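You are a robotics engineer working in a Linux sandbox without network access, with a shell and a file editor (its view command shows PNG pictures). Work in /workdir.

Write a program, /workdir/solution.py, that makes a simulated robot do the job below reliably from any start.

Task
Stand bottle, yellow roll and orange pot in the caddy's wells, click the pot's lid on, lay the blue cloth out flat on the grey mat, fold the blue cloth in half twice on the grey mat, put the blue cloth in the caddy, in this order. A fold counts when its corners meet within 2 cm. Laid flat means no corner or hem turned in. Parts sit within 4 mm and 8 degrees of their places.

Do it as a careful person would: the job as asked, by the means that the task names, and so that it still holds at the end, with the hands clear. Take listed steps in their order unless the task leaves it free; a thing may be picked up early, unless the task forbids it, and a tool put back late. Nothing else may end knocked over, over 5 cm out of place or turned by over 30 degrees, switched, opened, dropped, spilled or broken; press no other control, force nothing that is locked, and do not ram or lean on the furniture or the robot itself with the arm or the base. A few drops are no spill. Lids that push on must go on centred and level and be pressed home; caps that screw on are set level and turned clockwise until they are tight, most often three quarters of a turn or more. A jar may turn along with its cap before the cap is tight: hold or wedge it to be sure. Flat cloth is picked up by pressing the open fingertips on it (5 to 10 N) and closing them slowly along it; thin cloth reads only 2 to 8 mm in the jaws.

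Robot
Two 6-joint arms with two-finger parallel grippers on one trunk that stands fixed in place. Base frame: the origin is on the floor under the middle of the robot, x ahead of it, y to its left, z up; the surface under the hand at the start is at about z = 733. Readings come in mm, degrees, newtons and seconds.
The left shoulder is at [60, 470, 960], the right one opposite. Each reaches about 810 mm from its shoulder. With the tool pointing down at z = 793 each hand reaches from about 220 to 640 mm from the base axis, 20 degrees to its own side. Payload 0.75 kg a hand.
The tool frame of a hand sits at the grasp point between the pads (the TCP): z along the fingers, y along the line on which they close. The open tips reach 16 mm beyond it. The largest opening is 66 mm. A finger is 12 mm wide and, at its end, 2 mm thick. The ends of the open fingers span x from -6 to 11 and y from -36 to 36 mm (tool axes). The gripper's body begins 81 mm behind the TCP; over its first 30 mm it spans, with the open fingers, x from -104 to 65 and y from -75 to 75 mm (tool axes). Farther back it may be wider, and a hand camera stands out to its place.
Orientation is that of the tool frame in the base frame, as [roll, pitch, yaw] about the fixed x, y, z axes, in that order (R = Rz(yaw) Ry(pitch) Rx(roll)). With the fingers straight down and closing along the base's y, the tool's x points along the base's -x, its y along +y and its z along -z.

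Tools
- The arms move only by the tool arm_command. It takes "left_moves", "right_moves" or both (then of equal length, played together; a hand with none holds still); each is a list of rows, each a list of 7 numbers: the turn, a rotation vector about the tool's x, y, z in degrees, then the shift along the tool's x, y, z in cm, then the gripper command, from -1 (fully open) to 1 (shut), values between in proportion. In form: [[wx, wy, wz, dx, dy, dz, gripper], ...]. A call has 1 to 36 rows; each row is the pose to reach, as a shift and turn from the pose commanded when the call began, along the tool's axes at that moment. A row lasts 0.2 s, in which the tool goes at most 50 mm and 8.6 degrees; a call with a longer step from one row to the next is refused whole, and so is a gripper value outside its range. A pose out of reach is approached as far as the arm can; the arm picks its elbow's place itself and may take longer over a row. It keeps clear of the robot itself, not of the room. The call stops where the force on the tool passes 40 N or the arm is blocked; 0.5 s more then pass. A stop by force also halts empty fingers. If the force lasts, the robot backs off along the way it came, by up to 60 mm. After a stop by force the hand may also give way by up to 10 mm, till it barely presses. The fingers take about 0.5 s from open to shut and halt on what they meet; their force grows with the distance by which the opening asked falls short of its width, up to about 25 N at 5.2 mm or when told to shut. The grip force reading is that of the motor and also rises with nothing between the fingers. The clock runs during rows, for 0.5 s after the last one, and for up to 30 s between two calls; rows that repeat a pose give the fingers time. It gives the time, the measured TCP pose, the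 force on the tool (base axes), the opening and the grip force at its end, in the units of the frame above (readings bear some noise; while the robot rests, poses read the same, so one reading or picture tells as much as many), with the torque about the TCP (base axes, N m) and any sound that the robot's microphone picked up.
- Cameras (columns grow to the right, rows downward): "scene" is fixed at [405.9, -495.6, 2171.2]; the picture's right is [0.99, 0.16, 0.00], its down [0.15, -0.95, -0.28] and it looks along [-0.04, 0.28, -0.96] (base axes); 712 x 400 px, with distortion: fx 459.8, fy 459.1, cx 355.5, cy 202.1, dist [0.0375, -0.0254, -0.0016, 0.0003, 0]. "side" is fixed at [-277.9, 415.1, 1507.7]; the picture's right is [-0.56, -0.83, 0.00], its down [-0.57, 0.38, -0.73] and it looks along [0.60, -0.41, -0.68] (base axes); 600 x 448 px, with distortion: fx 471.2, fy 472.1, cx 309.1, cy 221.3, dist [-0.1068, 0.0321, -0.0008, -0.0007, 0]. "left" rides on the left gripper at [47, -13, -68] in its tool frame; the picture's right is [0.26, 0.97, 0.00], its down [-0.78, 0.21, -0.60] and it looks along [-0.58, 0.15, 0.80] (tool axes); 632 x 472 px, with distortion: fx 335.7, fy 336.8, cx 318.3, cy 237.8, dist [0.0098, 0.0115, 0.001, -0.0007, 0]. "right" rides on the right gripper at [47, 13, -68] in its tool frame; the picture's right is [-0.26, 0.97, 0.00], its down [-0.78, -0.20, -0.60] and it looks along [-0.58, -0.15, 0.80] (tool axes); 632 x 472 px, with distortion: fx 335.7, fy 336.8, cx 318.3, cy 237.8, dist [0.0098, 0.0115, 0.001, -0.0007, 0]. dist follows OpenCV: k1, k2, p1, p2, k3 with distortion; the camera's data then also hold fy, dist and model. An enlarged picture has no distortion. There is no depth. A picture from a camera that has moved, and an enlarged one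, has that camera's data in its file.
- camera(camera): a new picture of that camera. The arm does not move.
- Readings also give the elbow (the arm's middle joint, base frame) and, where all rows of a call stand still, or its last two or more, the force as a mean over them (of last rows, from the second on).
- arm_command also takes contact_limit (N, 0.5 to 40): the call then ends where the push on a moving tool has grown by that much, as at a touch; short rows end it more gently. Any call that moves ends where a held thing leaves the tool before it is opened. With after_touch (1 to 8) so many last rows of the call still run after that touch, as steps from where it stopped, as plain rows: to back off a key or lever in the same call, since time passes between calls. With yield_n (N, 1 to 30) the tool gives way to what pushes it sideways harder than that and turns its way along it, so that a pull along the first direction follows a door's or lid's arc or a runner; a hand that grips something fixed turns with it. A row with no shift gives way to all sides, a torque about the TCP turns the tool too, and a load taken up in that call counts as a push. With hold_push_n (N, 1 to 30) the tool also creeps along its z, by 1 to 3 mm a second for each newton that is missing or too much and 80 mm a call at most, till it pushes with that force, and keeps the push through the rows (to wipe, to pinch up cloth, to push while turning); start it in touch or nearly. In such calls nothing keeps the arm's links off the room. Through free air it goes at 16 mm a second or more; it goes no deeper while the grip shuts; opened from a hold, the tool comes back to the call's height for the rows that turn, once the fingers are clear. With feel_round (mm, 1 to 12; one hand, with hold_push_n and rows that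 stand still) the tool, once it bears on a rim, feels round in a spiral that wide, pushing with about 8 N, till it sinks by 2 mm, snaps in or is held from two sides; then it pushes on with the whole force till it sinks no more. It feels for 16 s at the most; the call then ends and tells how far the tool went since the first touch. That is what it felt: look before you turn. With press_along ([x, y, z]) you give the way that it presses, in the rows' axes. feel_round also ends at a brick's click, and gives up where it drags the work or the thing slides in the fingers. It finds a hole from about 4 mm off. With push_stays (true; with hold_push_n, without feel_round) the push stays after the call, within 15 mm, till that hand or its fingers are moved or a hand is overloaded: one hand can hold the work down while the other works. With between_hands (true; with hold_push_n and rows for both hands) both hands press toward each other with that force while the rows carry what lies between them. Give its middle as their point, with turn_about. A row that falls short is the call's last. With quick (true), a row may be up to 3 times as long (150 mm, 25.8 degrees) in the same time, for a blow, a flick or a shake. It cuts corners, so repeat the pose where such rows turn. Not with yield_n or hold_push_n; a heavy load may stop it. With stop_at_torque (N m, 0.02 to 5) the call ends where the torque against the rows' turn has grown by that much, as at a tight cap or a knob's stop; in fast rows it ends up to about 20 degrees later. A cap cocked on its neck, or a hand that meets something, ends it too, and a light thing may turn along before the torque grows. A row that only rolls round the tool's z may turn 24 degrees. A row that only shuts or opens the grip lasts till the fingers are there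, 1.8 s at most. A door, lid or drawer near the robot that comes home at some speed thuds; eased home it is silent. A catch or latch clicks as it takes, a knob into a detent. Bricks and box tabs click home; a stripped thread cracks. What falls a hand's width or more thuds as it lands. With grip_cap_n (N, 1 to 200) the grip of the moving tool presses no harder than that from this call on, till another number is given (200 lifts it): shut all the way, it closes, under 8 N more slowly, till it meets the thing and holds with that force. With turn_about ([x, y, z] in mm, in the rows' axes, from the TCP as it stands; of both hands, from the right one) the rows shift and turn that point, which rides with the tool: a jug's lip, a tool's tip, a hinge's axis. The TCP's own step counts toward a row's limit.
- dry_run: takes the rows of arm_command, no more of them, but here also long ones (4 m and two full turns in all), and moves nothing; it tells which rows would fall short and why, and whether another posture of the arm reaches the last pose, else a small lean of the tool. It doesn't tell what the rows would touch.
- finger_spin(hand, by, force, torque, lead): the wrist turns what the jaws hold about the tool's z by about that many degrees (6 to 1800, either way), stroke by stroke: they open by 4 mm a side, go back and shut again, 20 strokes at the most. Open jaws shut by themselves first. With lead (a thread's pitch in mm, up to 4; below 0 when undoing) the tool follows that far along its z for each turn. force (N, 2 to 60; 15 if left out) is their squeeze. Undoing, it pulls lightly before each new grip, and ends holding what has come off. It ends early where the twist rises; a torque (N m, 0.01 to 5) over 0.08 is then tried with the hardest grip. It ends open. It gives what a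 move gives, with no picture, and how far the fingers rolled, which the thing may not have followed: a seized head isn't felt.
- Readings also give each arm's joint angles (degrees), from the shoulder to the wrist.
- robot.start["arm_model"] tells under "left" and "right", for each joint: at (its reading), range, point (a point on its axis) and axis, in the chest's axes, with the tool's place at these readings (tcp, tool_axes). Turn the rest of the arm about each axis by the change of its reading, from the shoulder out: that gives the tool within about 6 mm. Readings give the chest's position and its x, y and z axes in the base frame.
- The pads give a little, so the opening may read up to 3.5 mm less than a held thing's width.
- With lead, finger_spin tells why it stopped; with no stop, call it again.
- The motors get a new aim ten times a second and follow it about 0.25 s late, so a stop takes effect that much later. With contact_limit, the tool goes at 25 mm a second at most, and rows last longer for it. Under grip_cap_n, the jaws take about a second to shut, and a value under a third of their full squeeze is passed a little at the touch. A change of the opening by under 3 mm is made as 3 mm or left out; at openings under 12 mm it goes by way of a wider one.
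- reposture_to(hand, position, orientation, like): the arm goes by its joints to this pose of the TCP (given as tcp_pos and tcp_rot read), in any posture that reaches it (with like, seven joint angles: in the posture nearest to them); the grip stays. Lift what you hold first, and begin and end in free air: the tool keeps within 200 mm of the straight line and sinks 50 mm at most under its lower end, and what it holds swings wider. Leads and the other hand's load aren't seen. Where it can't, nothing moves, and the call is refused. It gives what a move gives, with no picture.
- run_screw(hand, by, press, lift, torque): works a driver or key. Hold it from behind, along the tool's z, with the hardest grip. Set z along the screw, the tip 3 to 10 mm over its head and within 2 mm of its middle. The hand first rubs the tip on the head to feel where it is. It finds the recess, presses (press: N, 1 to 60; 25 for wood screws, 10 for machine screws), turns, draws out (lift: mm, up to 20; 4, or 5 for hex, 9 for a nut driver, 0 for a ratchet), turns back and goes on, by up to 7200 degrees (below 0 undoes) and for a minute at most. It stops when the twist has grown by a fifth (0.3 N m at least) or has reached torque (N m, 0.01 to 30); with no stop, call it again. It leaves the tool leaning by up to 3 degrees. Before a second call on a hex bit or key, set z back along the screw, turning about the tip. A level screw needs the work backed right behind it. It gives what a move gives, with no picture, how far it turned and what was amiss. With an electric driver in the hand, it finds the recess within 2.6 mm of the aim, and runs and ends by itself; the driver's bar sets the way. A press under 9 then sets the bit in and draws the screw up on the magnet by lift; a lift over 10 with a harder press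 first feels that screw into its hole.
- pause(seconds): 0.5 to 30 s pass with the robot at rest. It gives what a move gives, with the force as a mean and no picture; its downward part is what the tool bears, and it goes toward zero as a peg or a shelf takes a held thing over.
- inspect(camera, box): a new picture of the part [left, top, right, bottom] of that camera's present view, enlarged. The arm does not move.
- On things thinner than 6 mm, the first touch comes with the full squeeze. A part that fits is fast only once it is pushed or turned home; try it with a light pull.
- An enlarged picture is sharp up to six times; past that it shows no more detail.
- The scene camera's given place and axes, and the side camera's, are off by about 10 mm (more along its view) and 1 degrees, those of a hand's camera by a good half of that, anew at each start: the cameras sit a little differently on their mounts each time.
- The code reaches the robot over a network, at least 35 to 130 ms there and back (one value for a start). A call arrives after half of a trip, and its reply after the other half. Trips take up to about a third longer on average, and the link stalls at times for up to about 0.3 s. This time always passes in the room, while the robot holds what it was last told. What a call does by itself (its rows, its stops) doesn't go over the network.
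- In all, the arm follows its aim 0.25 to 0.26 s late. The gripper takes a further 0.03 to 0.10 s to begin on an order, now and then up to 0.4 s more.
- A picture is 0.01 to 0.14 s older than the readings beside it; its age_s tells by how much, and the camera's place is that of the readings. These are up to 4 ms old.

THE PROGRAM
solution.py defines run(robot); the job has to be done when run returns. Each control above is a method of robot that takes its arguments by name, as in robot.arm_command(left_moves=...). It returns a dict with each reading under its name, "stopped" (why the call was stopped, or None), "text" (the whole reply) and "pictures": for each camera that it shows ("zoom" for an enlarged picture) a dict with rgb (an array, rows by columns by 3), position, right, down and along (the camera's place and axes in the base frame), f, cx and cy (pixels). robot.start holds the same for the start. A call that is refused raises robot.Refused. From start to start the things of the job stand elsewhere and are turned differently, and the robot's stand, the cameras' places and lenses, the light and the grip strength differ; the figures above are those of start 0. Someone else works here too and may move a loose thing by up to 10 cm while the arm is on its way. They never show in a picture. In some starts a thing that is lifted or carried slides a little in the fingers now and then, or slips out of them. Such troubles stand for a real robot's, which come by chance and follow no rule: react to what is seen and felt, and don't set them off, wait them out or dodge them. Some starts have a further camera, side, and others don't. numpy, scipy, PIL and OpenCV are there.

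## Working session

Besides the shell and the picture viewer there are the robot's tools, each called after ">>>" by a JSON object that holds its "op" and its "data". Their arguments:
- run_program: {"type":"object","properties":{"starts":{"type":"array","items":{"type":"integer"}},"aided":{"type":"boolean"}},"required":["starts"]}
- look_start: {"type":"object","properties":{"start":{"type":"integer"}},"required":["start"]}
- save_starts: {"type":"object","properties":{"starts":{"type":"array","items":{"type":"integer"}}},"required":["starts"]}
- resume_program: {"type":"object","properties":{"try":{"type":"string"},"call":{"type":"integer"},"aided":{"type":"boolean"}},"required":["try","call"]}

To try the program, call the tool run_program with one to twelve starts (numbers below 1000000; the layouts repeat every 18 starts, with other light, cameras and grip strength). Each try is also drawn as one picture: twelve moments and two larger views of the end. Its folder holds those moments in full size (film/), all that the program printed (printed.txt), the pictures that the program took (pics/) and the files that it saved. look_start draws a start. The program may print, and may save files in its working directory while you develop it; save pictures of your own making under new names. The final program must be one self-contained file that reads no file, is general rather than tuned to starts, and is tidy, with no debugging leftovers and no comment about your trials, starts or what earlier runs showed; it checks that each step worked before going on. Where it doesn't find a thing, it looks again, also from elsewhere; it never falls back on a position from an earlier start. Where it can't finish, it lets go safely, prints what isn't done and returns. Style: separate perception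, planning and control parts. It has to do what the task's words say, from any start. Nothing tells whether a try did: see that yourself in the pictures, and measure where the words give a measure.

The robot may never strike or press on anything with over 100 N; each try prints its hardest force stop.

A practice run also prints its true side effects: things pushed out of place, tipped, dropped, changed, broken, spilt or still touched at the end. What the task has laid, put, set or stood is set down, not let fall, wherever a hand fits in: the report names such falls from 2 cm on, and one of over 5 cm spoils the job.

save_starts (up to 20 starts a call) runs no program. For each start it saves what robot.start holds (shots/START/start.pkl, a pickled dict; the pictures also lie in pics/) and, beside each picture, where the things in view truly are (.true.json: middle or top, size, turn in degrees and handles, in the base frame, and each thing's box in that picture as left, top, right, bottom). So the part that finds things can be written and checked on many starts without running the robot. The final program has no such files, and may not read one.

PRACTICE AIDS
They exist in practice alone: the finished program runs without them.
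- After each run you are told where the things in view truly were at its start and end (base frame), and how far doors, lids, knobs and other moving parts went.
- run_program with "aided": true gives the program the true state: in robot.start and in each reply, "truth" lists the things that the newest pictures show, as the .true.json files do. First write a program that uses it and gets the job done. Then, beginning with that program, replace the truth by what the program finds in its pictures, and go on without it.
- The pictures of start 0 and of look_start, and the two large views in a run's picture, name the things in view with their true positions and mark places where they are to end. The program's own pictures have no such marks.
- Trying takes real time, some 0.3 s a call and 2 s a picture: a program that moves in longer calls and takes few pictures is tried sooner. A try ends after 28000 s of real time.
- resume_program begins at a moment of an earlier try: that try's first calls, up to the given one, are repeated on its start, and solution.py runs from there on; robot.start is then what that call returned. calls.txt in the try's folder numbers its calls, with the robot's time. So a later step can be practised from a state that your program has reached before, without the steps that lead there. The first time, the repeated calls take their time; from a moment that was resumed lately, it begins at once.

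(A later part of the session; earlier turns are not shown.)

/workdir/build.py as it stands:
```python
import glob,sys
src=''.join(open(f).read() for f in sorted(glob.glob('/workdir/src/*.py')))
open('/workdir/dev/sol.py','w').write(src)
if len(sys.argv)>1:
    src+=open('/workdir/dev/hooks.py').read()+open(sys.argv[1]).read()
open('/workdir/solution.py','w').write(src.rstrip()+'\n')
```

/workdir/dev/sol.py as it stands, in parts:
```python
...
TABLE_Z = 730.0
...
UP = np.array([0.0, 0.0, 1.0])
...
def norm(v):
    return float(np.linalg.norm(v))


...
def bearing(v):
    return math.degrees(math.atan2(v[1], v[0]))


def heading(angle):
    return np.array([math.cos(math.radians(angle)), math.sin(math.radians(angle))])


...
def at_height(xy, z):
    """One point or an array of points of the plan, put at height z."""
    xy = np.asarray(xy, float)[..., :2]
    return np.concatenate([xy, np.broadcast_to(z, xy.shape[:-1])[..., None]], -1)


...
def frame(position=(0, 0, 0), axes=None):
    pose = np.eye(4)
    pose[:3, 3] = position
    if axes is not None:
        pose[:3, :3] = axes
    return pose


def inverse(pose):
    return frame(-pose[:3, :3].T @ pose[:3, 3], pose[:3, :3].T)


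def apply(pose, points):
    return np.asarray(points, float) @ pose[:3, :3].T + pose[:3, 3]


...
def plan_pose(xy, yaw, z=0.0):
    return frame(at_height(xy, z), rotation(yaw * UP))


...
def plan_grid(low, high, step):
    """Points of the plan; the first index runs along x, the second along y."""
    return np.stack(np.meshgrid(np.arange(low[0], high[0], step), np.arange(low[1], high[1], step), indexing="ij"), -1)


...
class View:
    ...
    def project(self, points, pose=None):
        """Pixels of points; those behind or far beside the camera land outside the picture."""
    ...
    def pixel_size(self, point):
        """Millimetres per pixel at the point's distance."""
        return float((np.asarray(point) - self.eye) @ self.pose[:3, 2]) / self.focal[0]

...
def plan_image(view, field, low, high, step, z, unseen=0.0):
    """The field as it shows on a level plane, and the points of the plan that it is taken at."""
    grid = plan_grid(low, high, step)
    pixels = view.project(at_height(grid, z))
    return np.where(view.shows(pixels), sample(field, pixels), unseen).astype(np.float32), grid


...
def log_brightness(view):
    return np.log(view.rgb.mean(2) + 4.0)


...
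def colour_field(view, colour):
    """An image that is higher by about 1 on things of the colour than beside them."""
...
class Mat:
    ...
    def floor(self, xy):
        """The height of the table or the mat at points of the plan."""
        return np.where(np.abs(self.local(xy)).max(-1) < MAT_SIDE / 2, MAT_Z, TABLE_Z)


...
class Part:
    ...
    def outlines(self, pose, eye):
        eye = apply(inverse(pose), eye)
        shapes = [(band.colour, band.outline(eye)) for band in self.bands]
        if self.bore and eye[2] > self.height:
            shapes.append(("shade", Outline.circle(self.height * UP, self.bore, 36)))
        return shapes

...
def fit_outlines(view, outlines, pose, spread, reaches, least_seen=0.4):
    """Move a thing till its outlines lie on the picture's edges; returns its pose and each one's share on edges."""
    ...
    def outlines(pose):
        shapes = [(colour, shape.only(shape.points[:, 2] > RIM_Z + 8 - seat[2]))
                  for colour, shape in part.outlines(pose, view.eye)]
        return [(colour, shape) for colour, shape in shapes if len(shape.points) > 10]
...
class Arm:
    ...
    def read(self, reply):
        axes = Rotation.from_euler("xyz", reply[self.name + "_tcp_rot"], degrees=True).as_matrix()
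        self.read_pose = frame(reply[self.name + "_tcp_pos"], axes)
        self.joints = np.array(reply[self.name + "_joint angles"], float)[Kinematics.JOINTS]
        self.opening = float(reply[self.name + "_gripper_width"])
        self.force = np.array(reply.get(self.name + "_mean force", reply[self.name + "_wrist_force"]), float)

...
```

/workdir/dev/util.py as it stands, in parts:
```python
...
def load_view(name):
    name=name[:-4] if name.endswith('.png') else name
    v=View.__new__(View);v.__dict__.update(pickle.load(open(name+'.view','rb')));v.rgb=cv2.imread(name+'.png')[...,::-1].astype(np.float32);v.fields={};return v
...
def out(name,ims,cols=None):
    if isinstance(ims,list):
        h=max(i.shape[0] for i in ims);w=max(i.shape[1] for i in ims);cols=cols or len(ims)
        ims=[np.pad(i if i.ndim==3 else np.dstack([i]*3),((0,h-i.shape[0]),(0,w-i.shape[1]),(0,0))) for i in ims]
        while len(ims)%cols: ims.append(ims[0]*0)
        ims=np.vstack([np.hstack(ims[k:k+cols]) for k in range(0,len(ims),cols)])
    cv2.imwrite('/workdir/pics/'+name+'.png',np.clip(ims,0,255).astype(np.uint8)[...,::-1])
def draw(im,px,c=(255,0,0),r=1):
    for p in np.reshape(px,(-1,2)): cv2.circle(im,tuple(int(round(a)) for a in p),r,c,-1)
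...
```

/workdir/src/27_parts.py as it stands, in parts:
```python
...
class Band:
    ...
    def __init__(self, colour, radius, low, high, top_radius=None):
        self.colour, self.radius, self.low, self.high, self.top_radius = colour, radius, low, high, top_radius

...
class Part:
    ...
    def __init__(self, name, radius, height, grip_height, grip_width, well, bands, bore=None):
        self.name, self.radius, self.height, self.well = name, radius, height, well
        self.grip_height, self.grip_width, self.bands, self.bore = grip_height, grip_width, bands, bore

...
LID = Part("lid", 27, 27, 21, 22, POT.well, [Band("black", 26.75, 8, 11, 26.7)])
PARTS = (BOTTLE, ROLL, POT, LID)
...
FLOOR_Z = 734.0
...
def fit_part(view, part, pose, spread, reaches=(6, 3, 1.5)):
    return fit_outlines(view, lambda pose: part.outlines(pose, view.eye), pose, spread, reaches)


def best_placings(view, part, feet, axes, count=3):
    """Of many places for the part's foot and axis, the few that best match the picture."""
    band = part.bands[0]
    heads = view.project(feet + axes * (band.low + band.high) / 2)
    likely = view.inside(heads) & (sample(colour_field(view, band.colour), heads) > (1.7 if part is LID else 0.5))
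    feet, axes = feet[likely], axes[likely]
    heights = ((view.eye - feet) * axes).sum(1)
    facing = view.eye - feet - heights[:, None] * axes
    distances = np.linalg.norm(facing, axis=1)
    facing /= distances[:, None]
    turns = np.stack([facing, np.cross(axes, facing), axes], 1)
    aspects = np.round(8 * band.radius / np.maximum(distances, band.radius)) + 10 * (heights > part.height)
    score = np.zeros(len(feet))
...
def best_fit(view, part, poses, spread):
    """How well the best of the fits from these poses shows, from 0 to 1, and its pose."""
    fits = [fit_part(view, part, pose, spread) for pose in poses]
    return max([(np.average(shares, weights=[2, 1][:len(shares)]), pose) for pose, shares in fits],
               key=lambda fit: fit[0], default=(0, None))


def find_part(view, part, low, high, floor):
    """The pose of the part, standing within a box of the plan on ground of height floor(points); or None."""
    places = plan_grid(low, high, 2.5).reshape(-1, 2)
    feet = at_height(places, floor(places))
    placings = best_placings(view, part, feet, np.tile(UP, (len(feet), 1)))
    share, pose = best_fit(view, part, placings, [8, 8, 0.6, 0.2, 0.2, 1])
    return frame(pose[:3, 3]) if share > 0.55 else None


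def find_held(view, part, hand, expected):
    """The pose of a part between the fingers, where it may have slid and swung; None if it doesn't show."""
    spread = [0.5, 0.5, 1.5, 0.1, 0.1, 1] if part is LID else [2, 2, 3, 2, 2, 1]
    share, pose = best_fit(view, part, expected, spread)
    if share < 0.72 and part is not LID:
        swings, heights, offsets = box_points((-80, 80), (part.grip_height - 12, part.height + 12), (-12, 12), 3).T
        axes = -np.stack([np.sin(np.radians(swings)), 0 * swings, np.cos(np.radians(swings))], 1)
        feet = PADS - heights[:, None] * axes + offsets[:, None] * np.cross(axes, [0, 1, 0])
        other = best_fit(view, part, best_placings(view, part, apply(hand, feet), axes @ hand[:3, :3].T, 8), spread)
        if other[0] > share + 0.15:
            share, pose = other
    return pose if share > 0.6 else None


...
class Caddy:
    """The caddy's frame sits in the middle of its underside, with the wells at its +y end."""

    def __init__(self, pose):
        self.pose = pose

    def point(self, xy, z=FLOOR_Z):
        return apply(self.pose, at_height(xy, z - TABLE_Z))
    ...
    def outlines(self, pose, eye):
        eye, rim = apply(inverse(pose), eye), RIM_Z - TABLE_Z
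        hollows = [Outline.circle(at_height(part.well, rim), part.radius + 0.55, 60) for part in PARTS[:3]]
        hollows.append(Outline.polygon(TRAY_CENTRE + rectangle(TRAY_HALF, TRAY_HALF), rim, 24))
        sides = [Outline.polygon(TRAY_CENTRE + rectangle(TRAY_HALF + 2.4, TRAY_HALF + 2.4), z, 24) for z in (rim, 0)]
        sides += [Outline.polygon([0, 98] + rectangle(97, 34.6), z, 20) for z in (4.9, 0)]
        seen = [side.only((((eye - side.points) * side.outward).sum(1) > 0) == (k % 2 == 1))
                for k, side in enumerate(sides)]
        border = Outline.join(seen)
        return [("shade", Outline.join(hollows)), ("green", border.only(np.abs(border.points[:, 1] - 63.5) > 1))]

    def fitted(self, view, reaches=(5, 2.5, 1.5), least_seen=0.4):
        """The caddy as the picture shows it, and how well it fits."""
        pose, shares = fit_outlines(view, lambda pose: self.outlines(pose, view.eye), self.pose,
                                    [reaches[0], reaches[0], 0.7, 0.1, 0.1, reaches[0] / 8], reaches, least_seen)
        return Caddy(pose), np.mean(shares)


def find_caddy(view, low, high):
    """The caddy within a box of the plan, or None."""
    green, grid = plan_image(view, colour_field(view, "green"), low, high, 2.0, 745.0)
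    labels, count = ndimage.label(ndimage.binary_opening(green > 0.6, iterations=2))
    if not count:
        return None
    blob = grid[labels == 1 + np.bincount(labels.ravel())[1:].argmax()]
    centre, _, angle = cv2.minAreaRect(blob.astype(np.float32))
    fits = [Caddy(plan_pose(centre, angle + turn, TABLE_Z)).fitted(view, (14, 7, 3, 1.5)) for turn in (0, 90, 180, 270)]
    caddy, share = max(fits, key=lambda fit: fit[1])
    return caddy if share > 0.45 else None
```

```bash
cd /workdir && python3 - <<'E'
p='src/27_parts.py';s=open(p).read()
a=s.index('def find_part(');b=s.index('def find_held(')
s=s[:a]+'''def ring_scores(view, low, high, radius, z):
    """For each mm of the plan, how well edges and lines run along a level circle about it, up to 1."""
    scale = view.pixel_size(at_height((np.asarray(low) + high) / 2, z))
    light = cv2.GaussianBlur(log_brightness(view), (0, 0), max(0.5, 0.5 / max(scale, 0.2)))
    plan, grid = plan_image(view, light, low, high, 1.0, z, np.nan)
    gx, gy = np.nan_to_num(np.gradient(plan))
    grain = [cv2.GaussianBlur(p, (0, 0), 1.6) for p in (gx * gx - gy * gy, 2 * gx * gy, gx * gx + gy * gy)]
    offsets = plan_grid((-radius - 1, -radius - 1), (radius + 2, radius + 2), 1.0)
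    ring = np.maximum(1 - np.abs(np.linalg.norm(offsets, axis=2) - radius), 0)
    angles = 2 * np.arctan2(offsets[..., 1], offsets[..., 0])
    return sum(cv2.filter2D(part / (grain[2] + 0.008 ** 2), -1, ring * wave(angles) / ring.sum())
               for part, wave in zip(grain, (np.cos, np.sin))), grid


def find_lid(view, low, high, floor):
    """The lid is as grey as the mat; it shows by the rings of its disc and its knob."""
    disc, grid = ring_scores(view, low, high, 27, TABLE_Z + 12.5)
    knob = ndimage.maximum_filter(ring_scores(view, low, high, 11, TABLE_Z + 28)[0], 3)
    dull, _ = plan_image(view, colour_field(view, "black"), low, high, 1.0, TABLE_Z + 12.5)
    scores = (0.6 * disc + 0.4 * knob) * (cv2.blur(dull, (31, 31)) > 0.8)
    place = grid[np.unravel_index(scores.argmax(), scores.shape)]
    pose = fit_part(view, LID, frame(at_height(place, floor(place))), [1, 1, 0.6, 0.2, 0.2, 1], (2, 1.5))[0]
    return scores.max() + 0.15, pose


def find_part(view, part, low, high, floor):
    """The pose of the part, standing within a box of the plan on ground of height floor(points); or None."""
    if part is LID:
        share, pose = find_lid(view, low, high, floor)
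    else:
        places = plan_grid(low, high, 2.5).reshape(-1, 2)
        feet = at_height(places, floor(places))
        placings = best_placings(view, part, feet, np.tile(UP, (len(feet), 1)))
        share, pose = best_fit(view, part, placings, [8, 8, 0.6, 0.2, 0.2, 1])
    return frame(pose[:3, 3]) if share > 0.55 else None


'''+s[b:]
s=s.replace("> (1.7 if part is LID else 0.5))","> 0.5)")
a=s.index('def find_caddy(')
s=s[:a]+'''def find_caddy(view, low, high):
    """The caddy within a box of the plan, or None."""
    green, grid = plan_image(view, colour_field(view, "green"), low, high, 2.0, 745.0)
    labels, count = ndimage.label(ndimage.binary_opening(green > 0.6, iterations=2))
    if not count:
        return None
    blob = grid[labels == 1 + np.bincount(labels.ravel())[1:].argmax()]
    centre, _, angle = cv2.minAreaRect(blob.astype(np.float32))
    fits = [Caddy(plan_pose(centre + shift * heading(angle + turn + 90), angle + turn, TABLE_Z)).fitted(view, (12, 6, 3, 1.5))
            for turn in (0, 90, 180, 270) for shift in (0, 15)]
    caddy, share = max(fits, key=lambda fit: fit[1])
    return caddy if share > 0.45 else None
'''
open(p,'w').write(s)
E
python3 build.py; cat > dev/t10.py <<'E'
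from util import *
import time
names=dict(zip(PARTS,('small cleaner bottle','bag roll','shard pot','shard pot lid')))
R={p.name:[] for p in PARTS};C=[]
for d in sorted(glob.glob('/workdir/runs/'+sys.argv[1]+'*')):
    Z=pickle.load(open(d+'/zones.pkl','rb'));S=pickle.load(open(d+'/state.pkl','rb'));mat=Mat(*S['more']['mat'])
    m=[t for t in S['start']['truth'] if t['name']=='grey mat'][0];W=mat.pose@inverse(plan_pose(m['top'],0));seen=set()
    for n,zone,cam,truth,stowed in Z:
        T={t['name']:apply(W,t['centre']) for t in truth if 'centre' in t};key=(cam,zone[0][1],len(stowed),str([(np.round(c[:2]/40)).tolist() for k,c in T.items() if k in names.values()]))
        if key in seen: continue
        seen.add(key);v=load_view(d+'/z%03d'%n)
        inz=lambda c:np.all(c[:2]>np.array(zone[0])+25)&np.all(c[:2]<np.array(zone[1])-25)
        if 'c' in sys.argv[2] and 'caddy' in T and zone[1][1]<0:
            c=find_caddy(v,*zone);e=None if c is None else (c.pose[:3,3]-T['caddy'])[:2]
            C.append(norm(e) if c else -1)
            if c is None or norm(e)>4: print('caddy',d[-10:],n,cam,stowed,e,c and c.fitted(v)[1])
        if 'l' in sys.argv[2]:
            s,P=find_lid(v,*zone,mat.floor);t=T.get(names[LID]);ok=t is not None and norm((P[:3,3]-t)[:2])<9
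            if t is not None and t[2]>750: continue
            R['lid'].append((cam,ok,t is not None and inz(t),round(float(s),2)))
        if 'p' in sys.argv[2]:
          for p in PARTS[:3]:
            if p.name in stowed: continue
            P=find_part(v,p,*zone,mat.floor);t=T.get(names[p]);ok=P is not None and t is not None and norm((P[:3,3]-t)[:2])<9
            R[p.name].append(ok)
            if (P is not None and not ok) or (P is None and t is not None and inz(t)): print(p.name,d[-10:],n,cam,None if P is None else P[:3,3],t)
if C: print('caddy',len(C),np.percentile(C,[50,90,100]))
for cam in('scene','side'):
  L=[r for r in R['lid'] if r[0]==cam]
  if L: print(cam,'lid right',sorted(r[3] for r in L if r[1])[:8],'wrong',sorted(r[3] for r in L if not r[1])[-8:],'missed',[r[3] for r in L if r[2] and not r[1]])
print({k:sum(v) for k,v in R.items() if k!='lid'})
E
time python3 dev/t10.py 021 clp
```

```text
bottle 021_start2 33 scene [ 266.8 -521.9  730. ] [352.6 304.1 782. ]
bottle 021_start2 91 scene [ 266.6 -522.2  730. ] [335.8  -2.9 785. ]
caddy 021_start5 330 scene ['bottle', 'roll', 'pot'] [-5.6  9.3] 0.5052954292084727
caddy 021_start5 375 scene ['bottle', 'roll', 'pot'] [-5.4  8.9] 0.5034838350055741
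bottle 021_start6 82 scene [ 261.5 -509.8  730. ] [336.6   3.8 785. ]
bottle 021_start7 33 scene [ 258.5 -530.7  730. ] [423.7 276.2 782. ]
bottle 021_start7 66 scene [ 258.9 -529.9  730. ] [336.5  -6.2 785. ]
caddy 60 [ 1.1  1.8 10.8]
scene lid right [0.9, 0.91, 0.93, 0.93, 0.96, 0.96, 0.97, 0.98] wrong [0.85, 0.85, 0.86, 0.86, 0.86, 0.86, 0.92, 0.93] missed []
side lid right [0.94, 0.94, 0.95, 0.99, 0.99] wrong [0.46, 0.46, 0.47, 0.51, 0.52, 0.55, 0.55, 0.55] missed []
{'bottle': 12, 'roll': 25, 'pot': 35}
real	1m28.790s
user	1m24.087s
sys	0m4.246s
```

```bash
cd /workdir && cat > dev/t11.py <<'E'
from util import *
d='/workdir/runs/021_start5';v=load_view(d+'/z330');Z=pickle.load(open(d+'/zones.pkl','rb'));zone=[z for z in Z if z[0]==330][0][1]
c=find_caddy(v,*zone);ims=[]
for cc in (c,Caddy(plan_pose((449.2,-338.4),-151.5,730)).fitted(v)[0]):
    print(cc.pose[:3,3],bearing(cc.pose[:2,0]),fit_outlines(v,lambda p:cc.outlines(p,v.eye),cc.pose,[1]*6,(1.5,))[1])
    p=v.project(cc.pose[:3,3]).astype(int);im=cv2.resize(v.rgb[p[1]-110:p[1]+110,p[0]-110:p[0]+110],None,fx=3,fy=3)
    for col,sh in cc.outlines(cc.pose,v.eye): draw(im,3*(v.project(apply(cc.pose,sh.points))-p+110)+1,(255,0,255) if col=='shade' else (255,0,0))
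    ims.append(im)
ims.append(cv2.resize(np.dstack([255*colour_field(v,'green')]*3)[p[1]-110:p[1]+110,p[0]-110:p[0]+110],None,fx=3,fy=3))
out('m',ims)
E
python3 dev/t11.py; sed -i "s/            R\['lid'\].append/            if not ok and s>.6: print('lid',d[-10:],n,P[:3,3],t,round(s,2))\n            R['lid'].append/" dev/t10.py; python3 dev/t10.py 021 l | head -12
```

```text
[ 444.2 -328.1  729.6] -151.0278585219569 [np.float64(0.5362318840579711), np.float64(0.47435897435897434)]
[ 449.2 -338.4  728.9] -151.4041820554952 [np.float64(0.41304347826086957), np.float64(0.5833333333333334)]
lid 021_start0 33 [ 459.9 -234.1  730. ] [325.9 373.6 743. ] 0.93
lid 021_start0 74 [ 459.9 -234.1  730. ] [325.9 373.6 743. ] 0.92
lid 021_start0 124 [ 515.2 -278.6  729.8] [325.9 373.6 743. ] 0.86
lid 021_start0 157 [ 515.1 -278.5  729.8] [325.9 373.6 743. ] 0.86
lid 021_start0 196 [ 514.7 -278.6  729.8] [325.9 373.6 743. ] 0.85
lid 021_start2 33 [ 389.  -364.   729.9] [478.8 377.8 743. ] 0.84
lid 021_start2 91 [ 387.5 -365.   729.9] [478.8 377.8 743. ] 0.84
lid 021_start2 139 [ 379.6 -285.2  729.8] [478.8 377.8 743. ] 0.79
lid 021_start2 176 [ 379.3 -285.2  729.8] [478.8 377.8 743. ] 0.84
lid 021_start2 217 [ 379.3 -284.9  729.8] [478.8 377.8 743. ] 0.82
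lid 021_start2 258 [ 379.4 -284.8  729.9] [478.8 377.8 743. ] 0.82
lid 021_start4 33 [ 331.3 -406.9  730.1] [277.5 183.4 743. ] 0.8
```

View /workdir/pics/m.png

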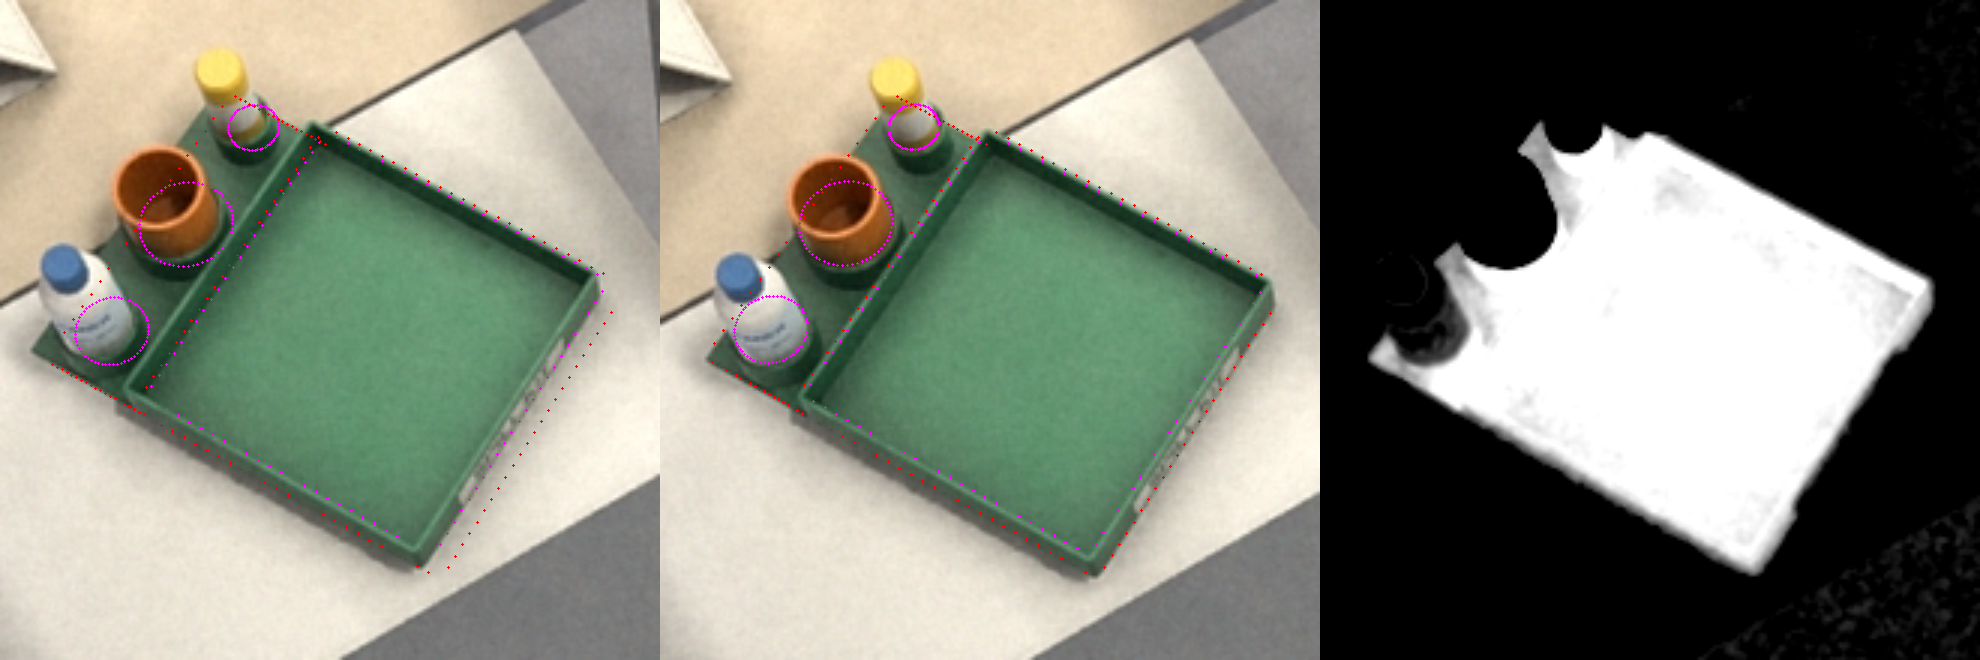

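```bash
cd /workdir && python3 - <<'E'
p='src/27_parts.py';s=open(p).read()
s=s.replace('''    dull, _ = plan_image(view, colour_field(view, "black"), low, high, 1.0, TABLE_Z + 12.5)
    scores = (0.6 * disc + 0.4 * knob) * (cv2.blur(dull, (31, 31)) > 0.8)
''','''    dark, green = (cv2.blur(plan_image(view, colour_field(view, colour), low, high, 1.0, TABLE_Z + 12.5)[0], (31, 31))
                   for colour in ("black", "green"))
    scores = (0.6 * disc + 0.4 * knob) * (dark > 0.8) * (green < 0.4)
''').replace("return scores.max() + 0.15, pose","return scores.max() + 0.05, pose")
s=s.replace('''    def __init__(self, pose):
        self.pose = pose

    def point(self, xy, z=FLOOR_Z):''','''    def __init__(self, pose, stowed=()):
        self.pose, self.stowed = pose, list(stowed)

    def point(self, xy, z=FLOOR_Z):''')
s=s.replace("part.radius + 0.55, 60) for part in PARTS[:3]]","part.radius + 0.55, 60)\n                   for part in PARTS[:3] if part not in self.stowed]")
s=s.replace("return Caddy(pose), np.mean(shares)","return Caddy(pose, self.stowed), np.mean(shares)")
s=s.replace("def find_caddy(view, low, high):","def find_caddy(view, low, high, stowed=()):")
s=s.replace('''    fits = [Caddy(plan_pose(centre + shift * heading(angle + turn + 90), angle + turn, TABLE_Z)).fitted(view, (12, 6, 3, 1.5))
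            for turn in (0, 90, 180, 270) for shift in (0, 15)]
    caddy, share = max(fits, key=lambda fit: fit[1])''','''    guesses = [plan_pose(centre + shift * heading(angle + turn + 90), angle + turn, TABLE_Z)
               for turn in (0, 90, 180, 270) for shift in (0, 15)]
    caddy, share = max((Caddy(guess, stowed).fitted(view, (12, 6, 3, 1.5)) for guess in guesses), key=lambda fit: fit[1])''')
open(p,'w').write(s)
E
python3 build.py; sed -i "s/c=find_caddy(v,\*zone);/c=find_caddy(v,*zone,[p for p in PARTS if p.name in stowed]);SH.append(c and c.fitted(v)[1]);/; s/^R={p.name/SH=[];R={p.name/; s/^if C: print('caddy',len(C),/if C: print('caddy',len(C),np.round(sorted(SH)[:5],2).tolist(),/" dev/t10.py; time python3 dev/t10.py 021 cl | tail -12
```

```text
caddy 60 [0.74, 0.74, 0.75, 0.76, 0.76] [0.9 1.6 2.7]
scene lid right [0.8, 0.81, 0.83, 0.83, 0.86, 0.86, 0.87, 0.88] wrong [0.52, 0.57, 0.57, 0.58, 0.59, 0.59, 0.6, 0.6] missed []
side lid right [0.84, 0.84, 0.85, 0.89, 0.89] wrong [0.36, 0.36, 0.37, 0.41, 0.42, 0.45, 0.45, 0.45] missed []
{'bottle': 0, 'roll': 0, 'pot': 0}
real	1m13.561s
user	1m8.443s
sys	0m5.270s
```

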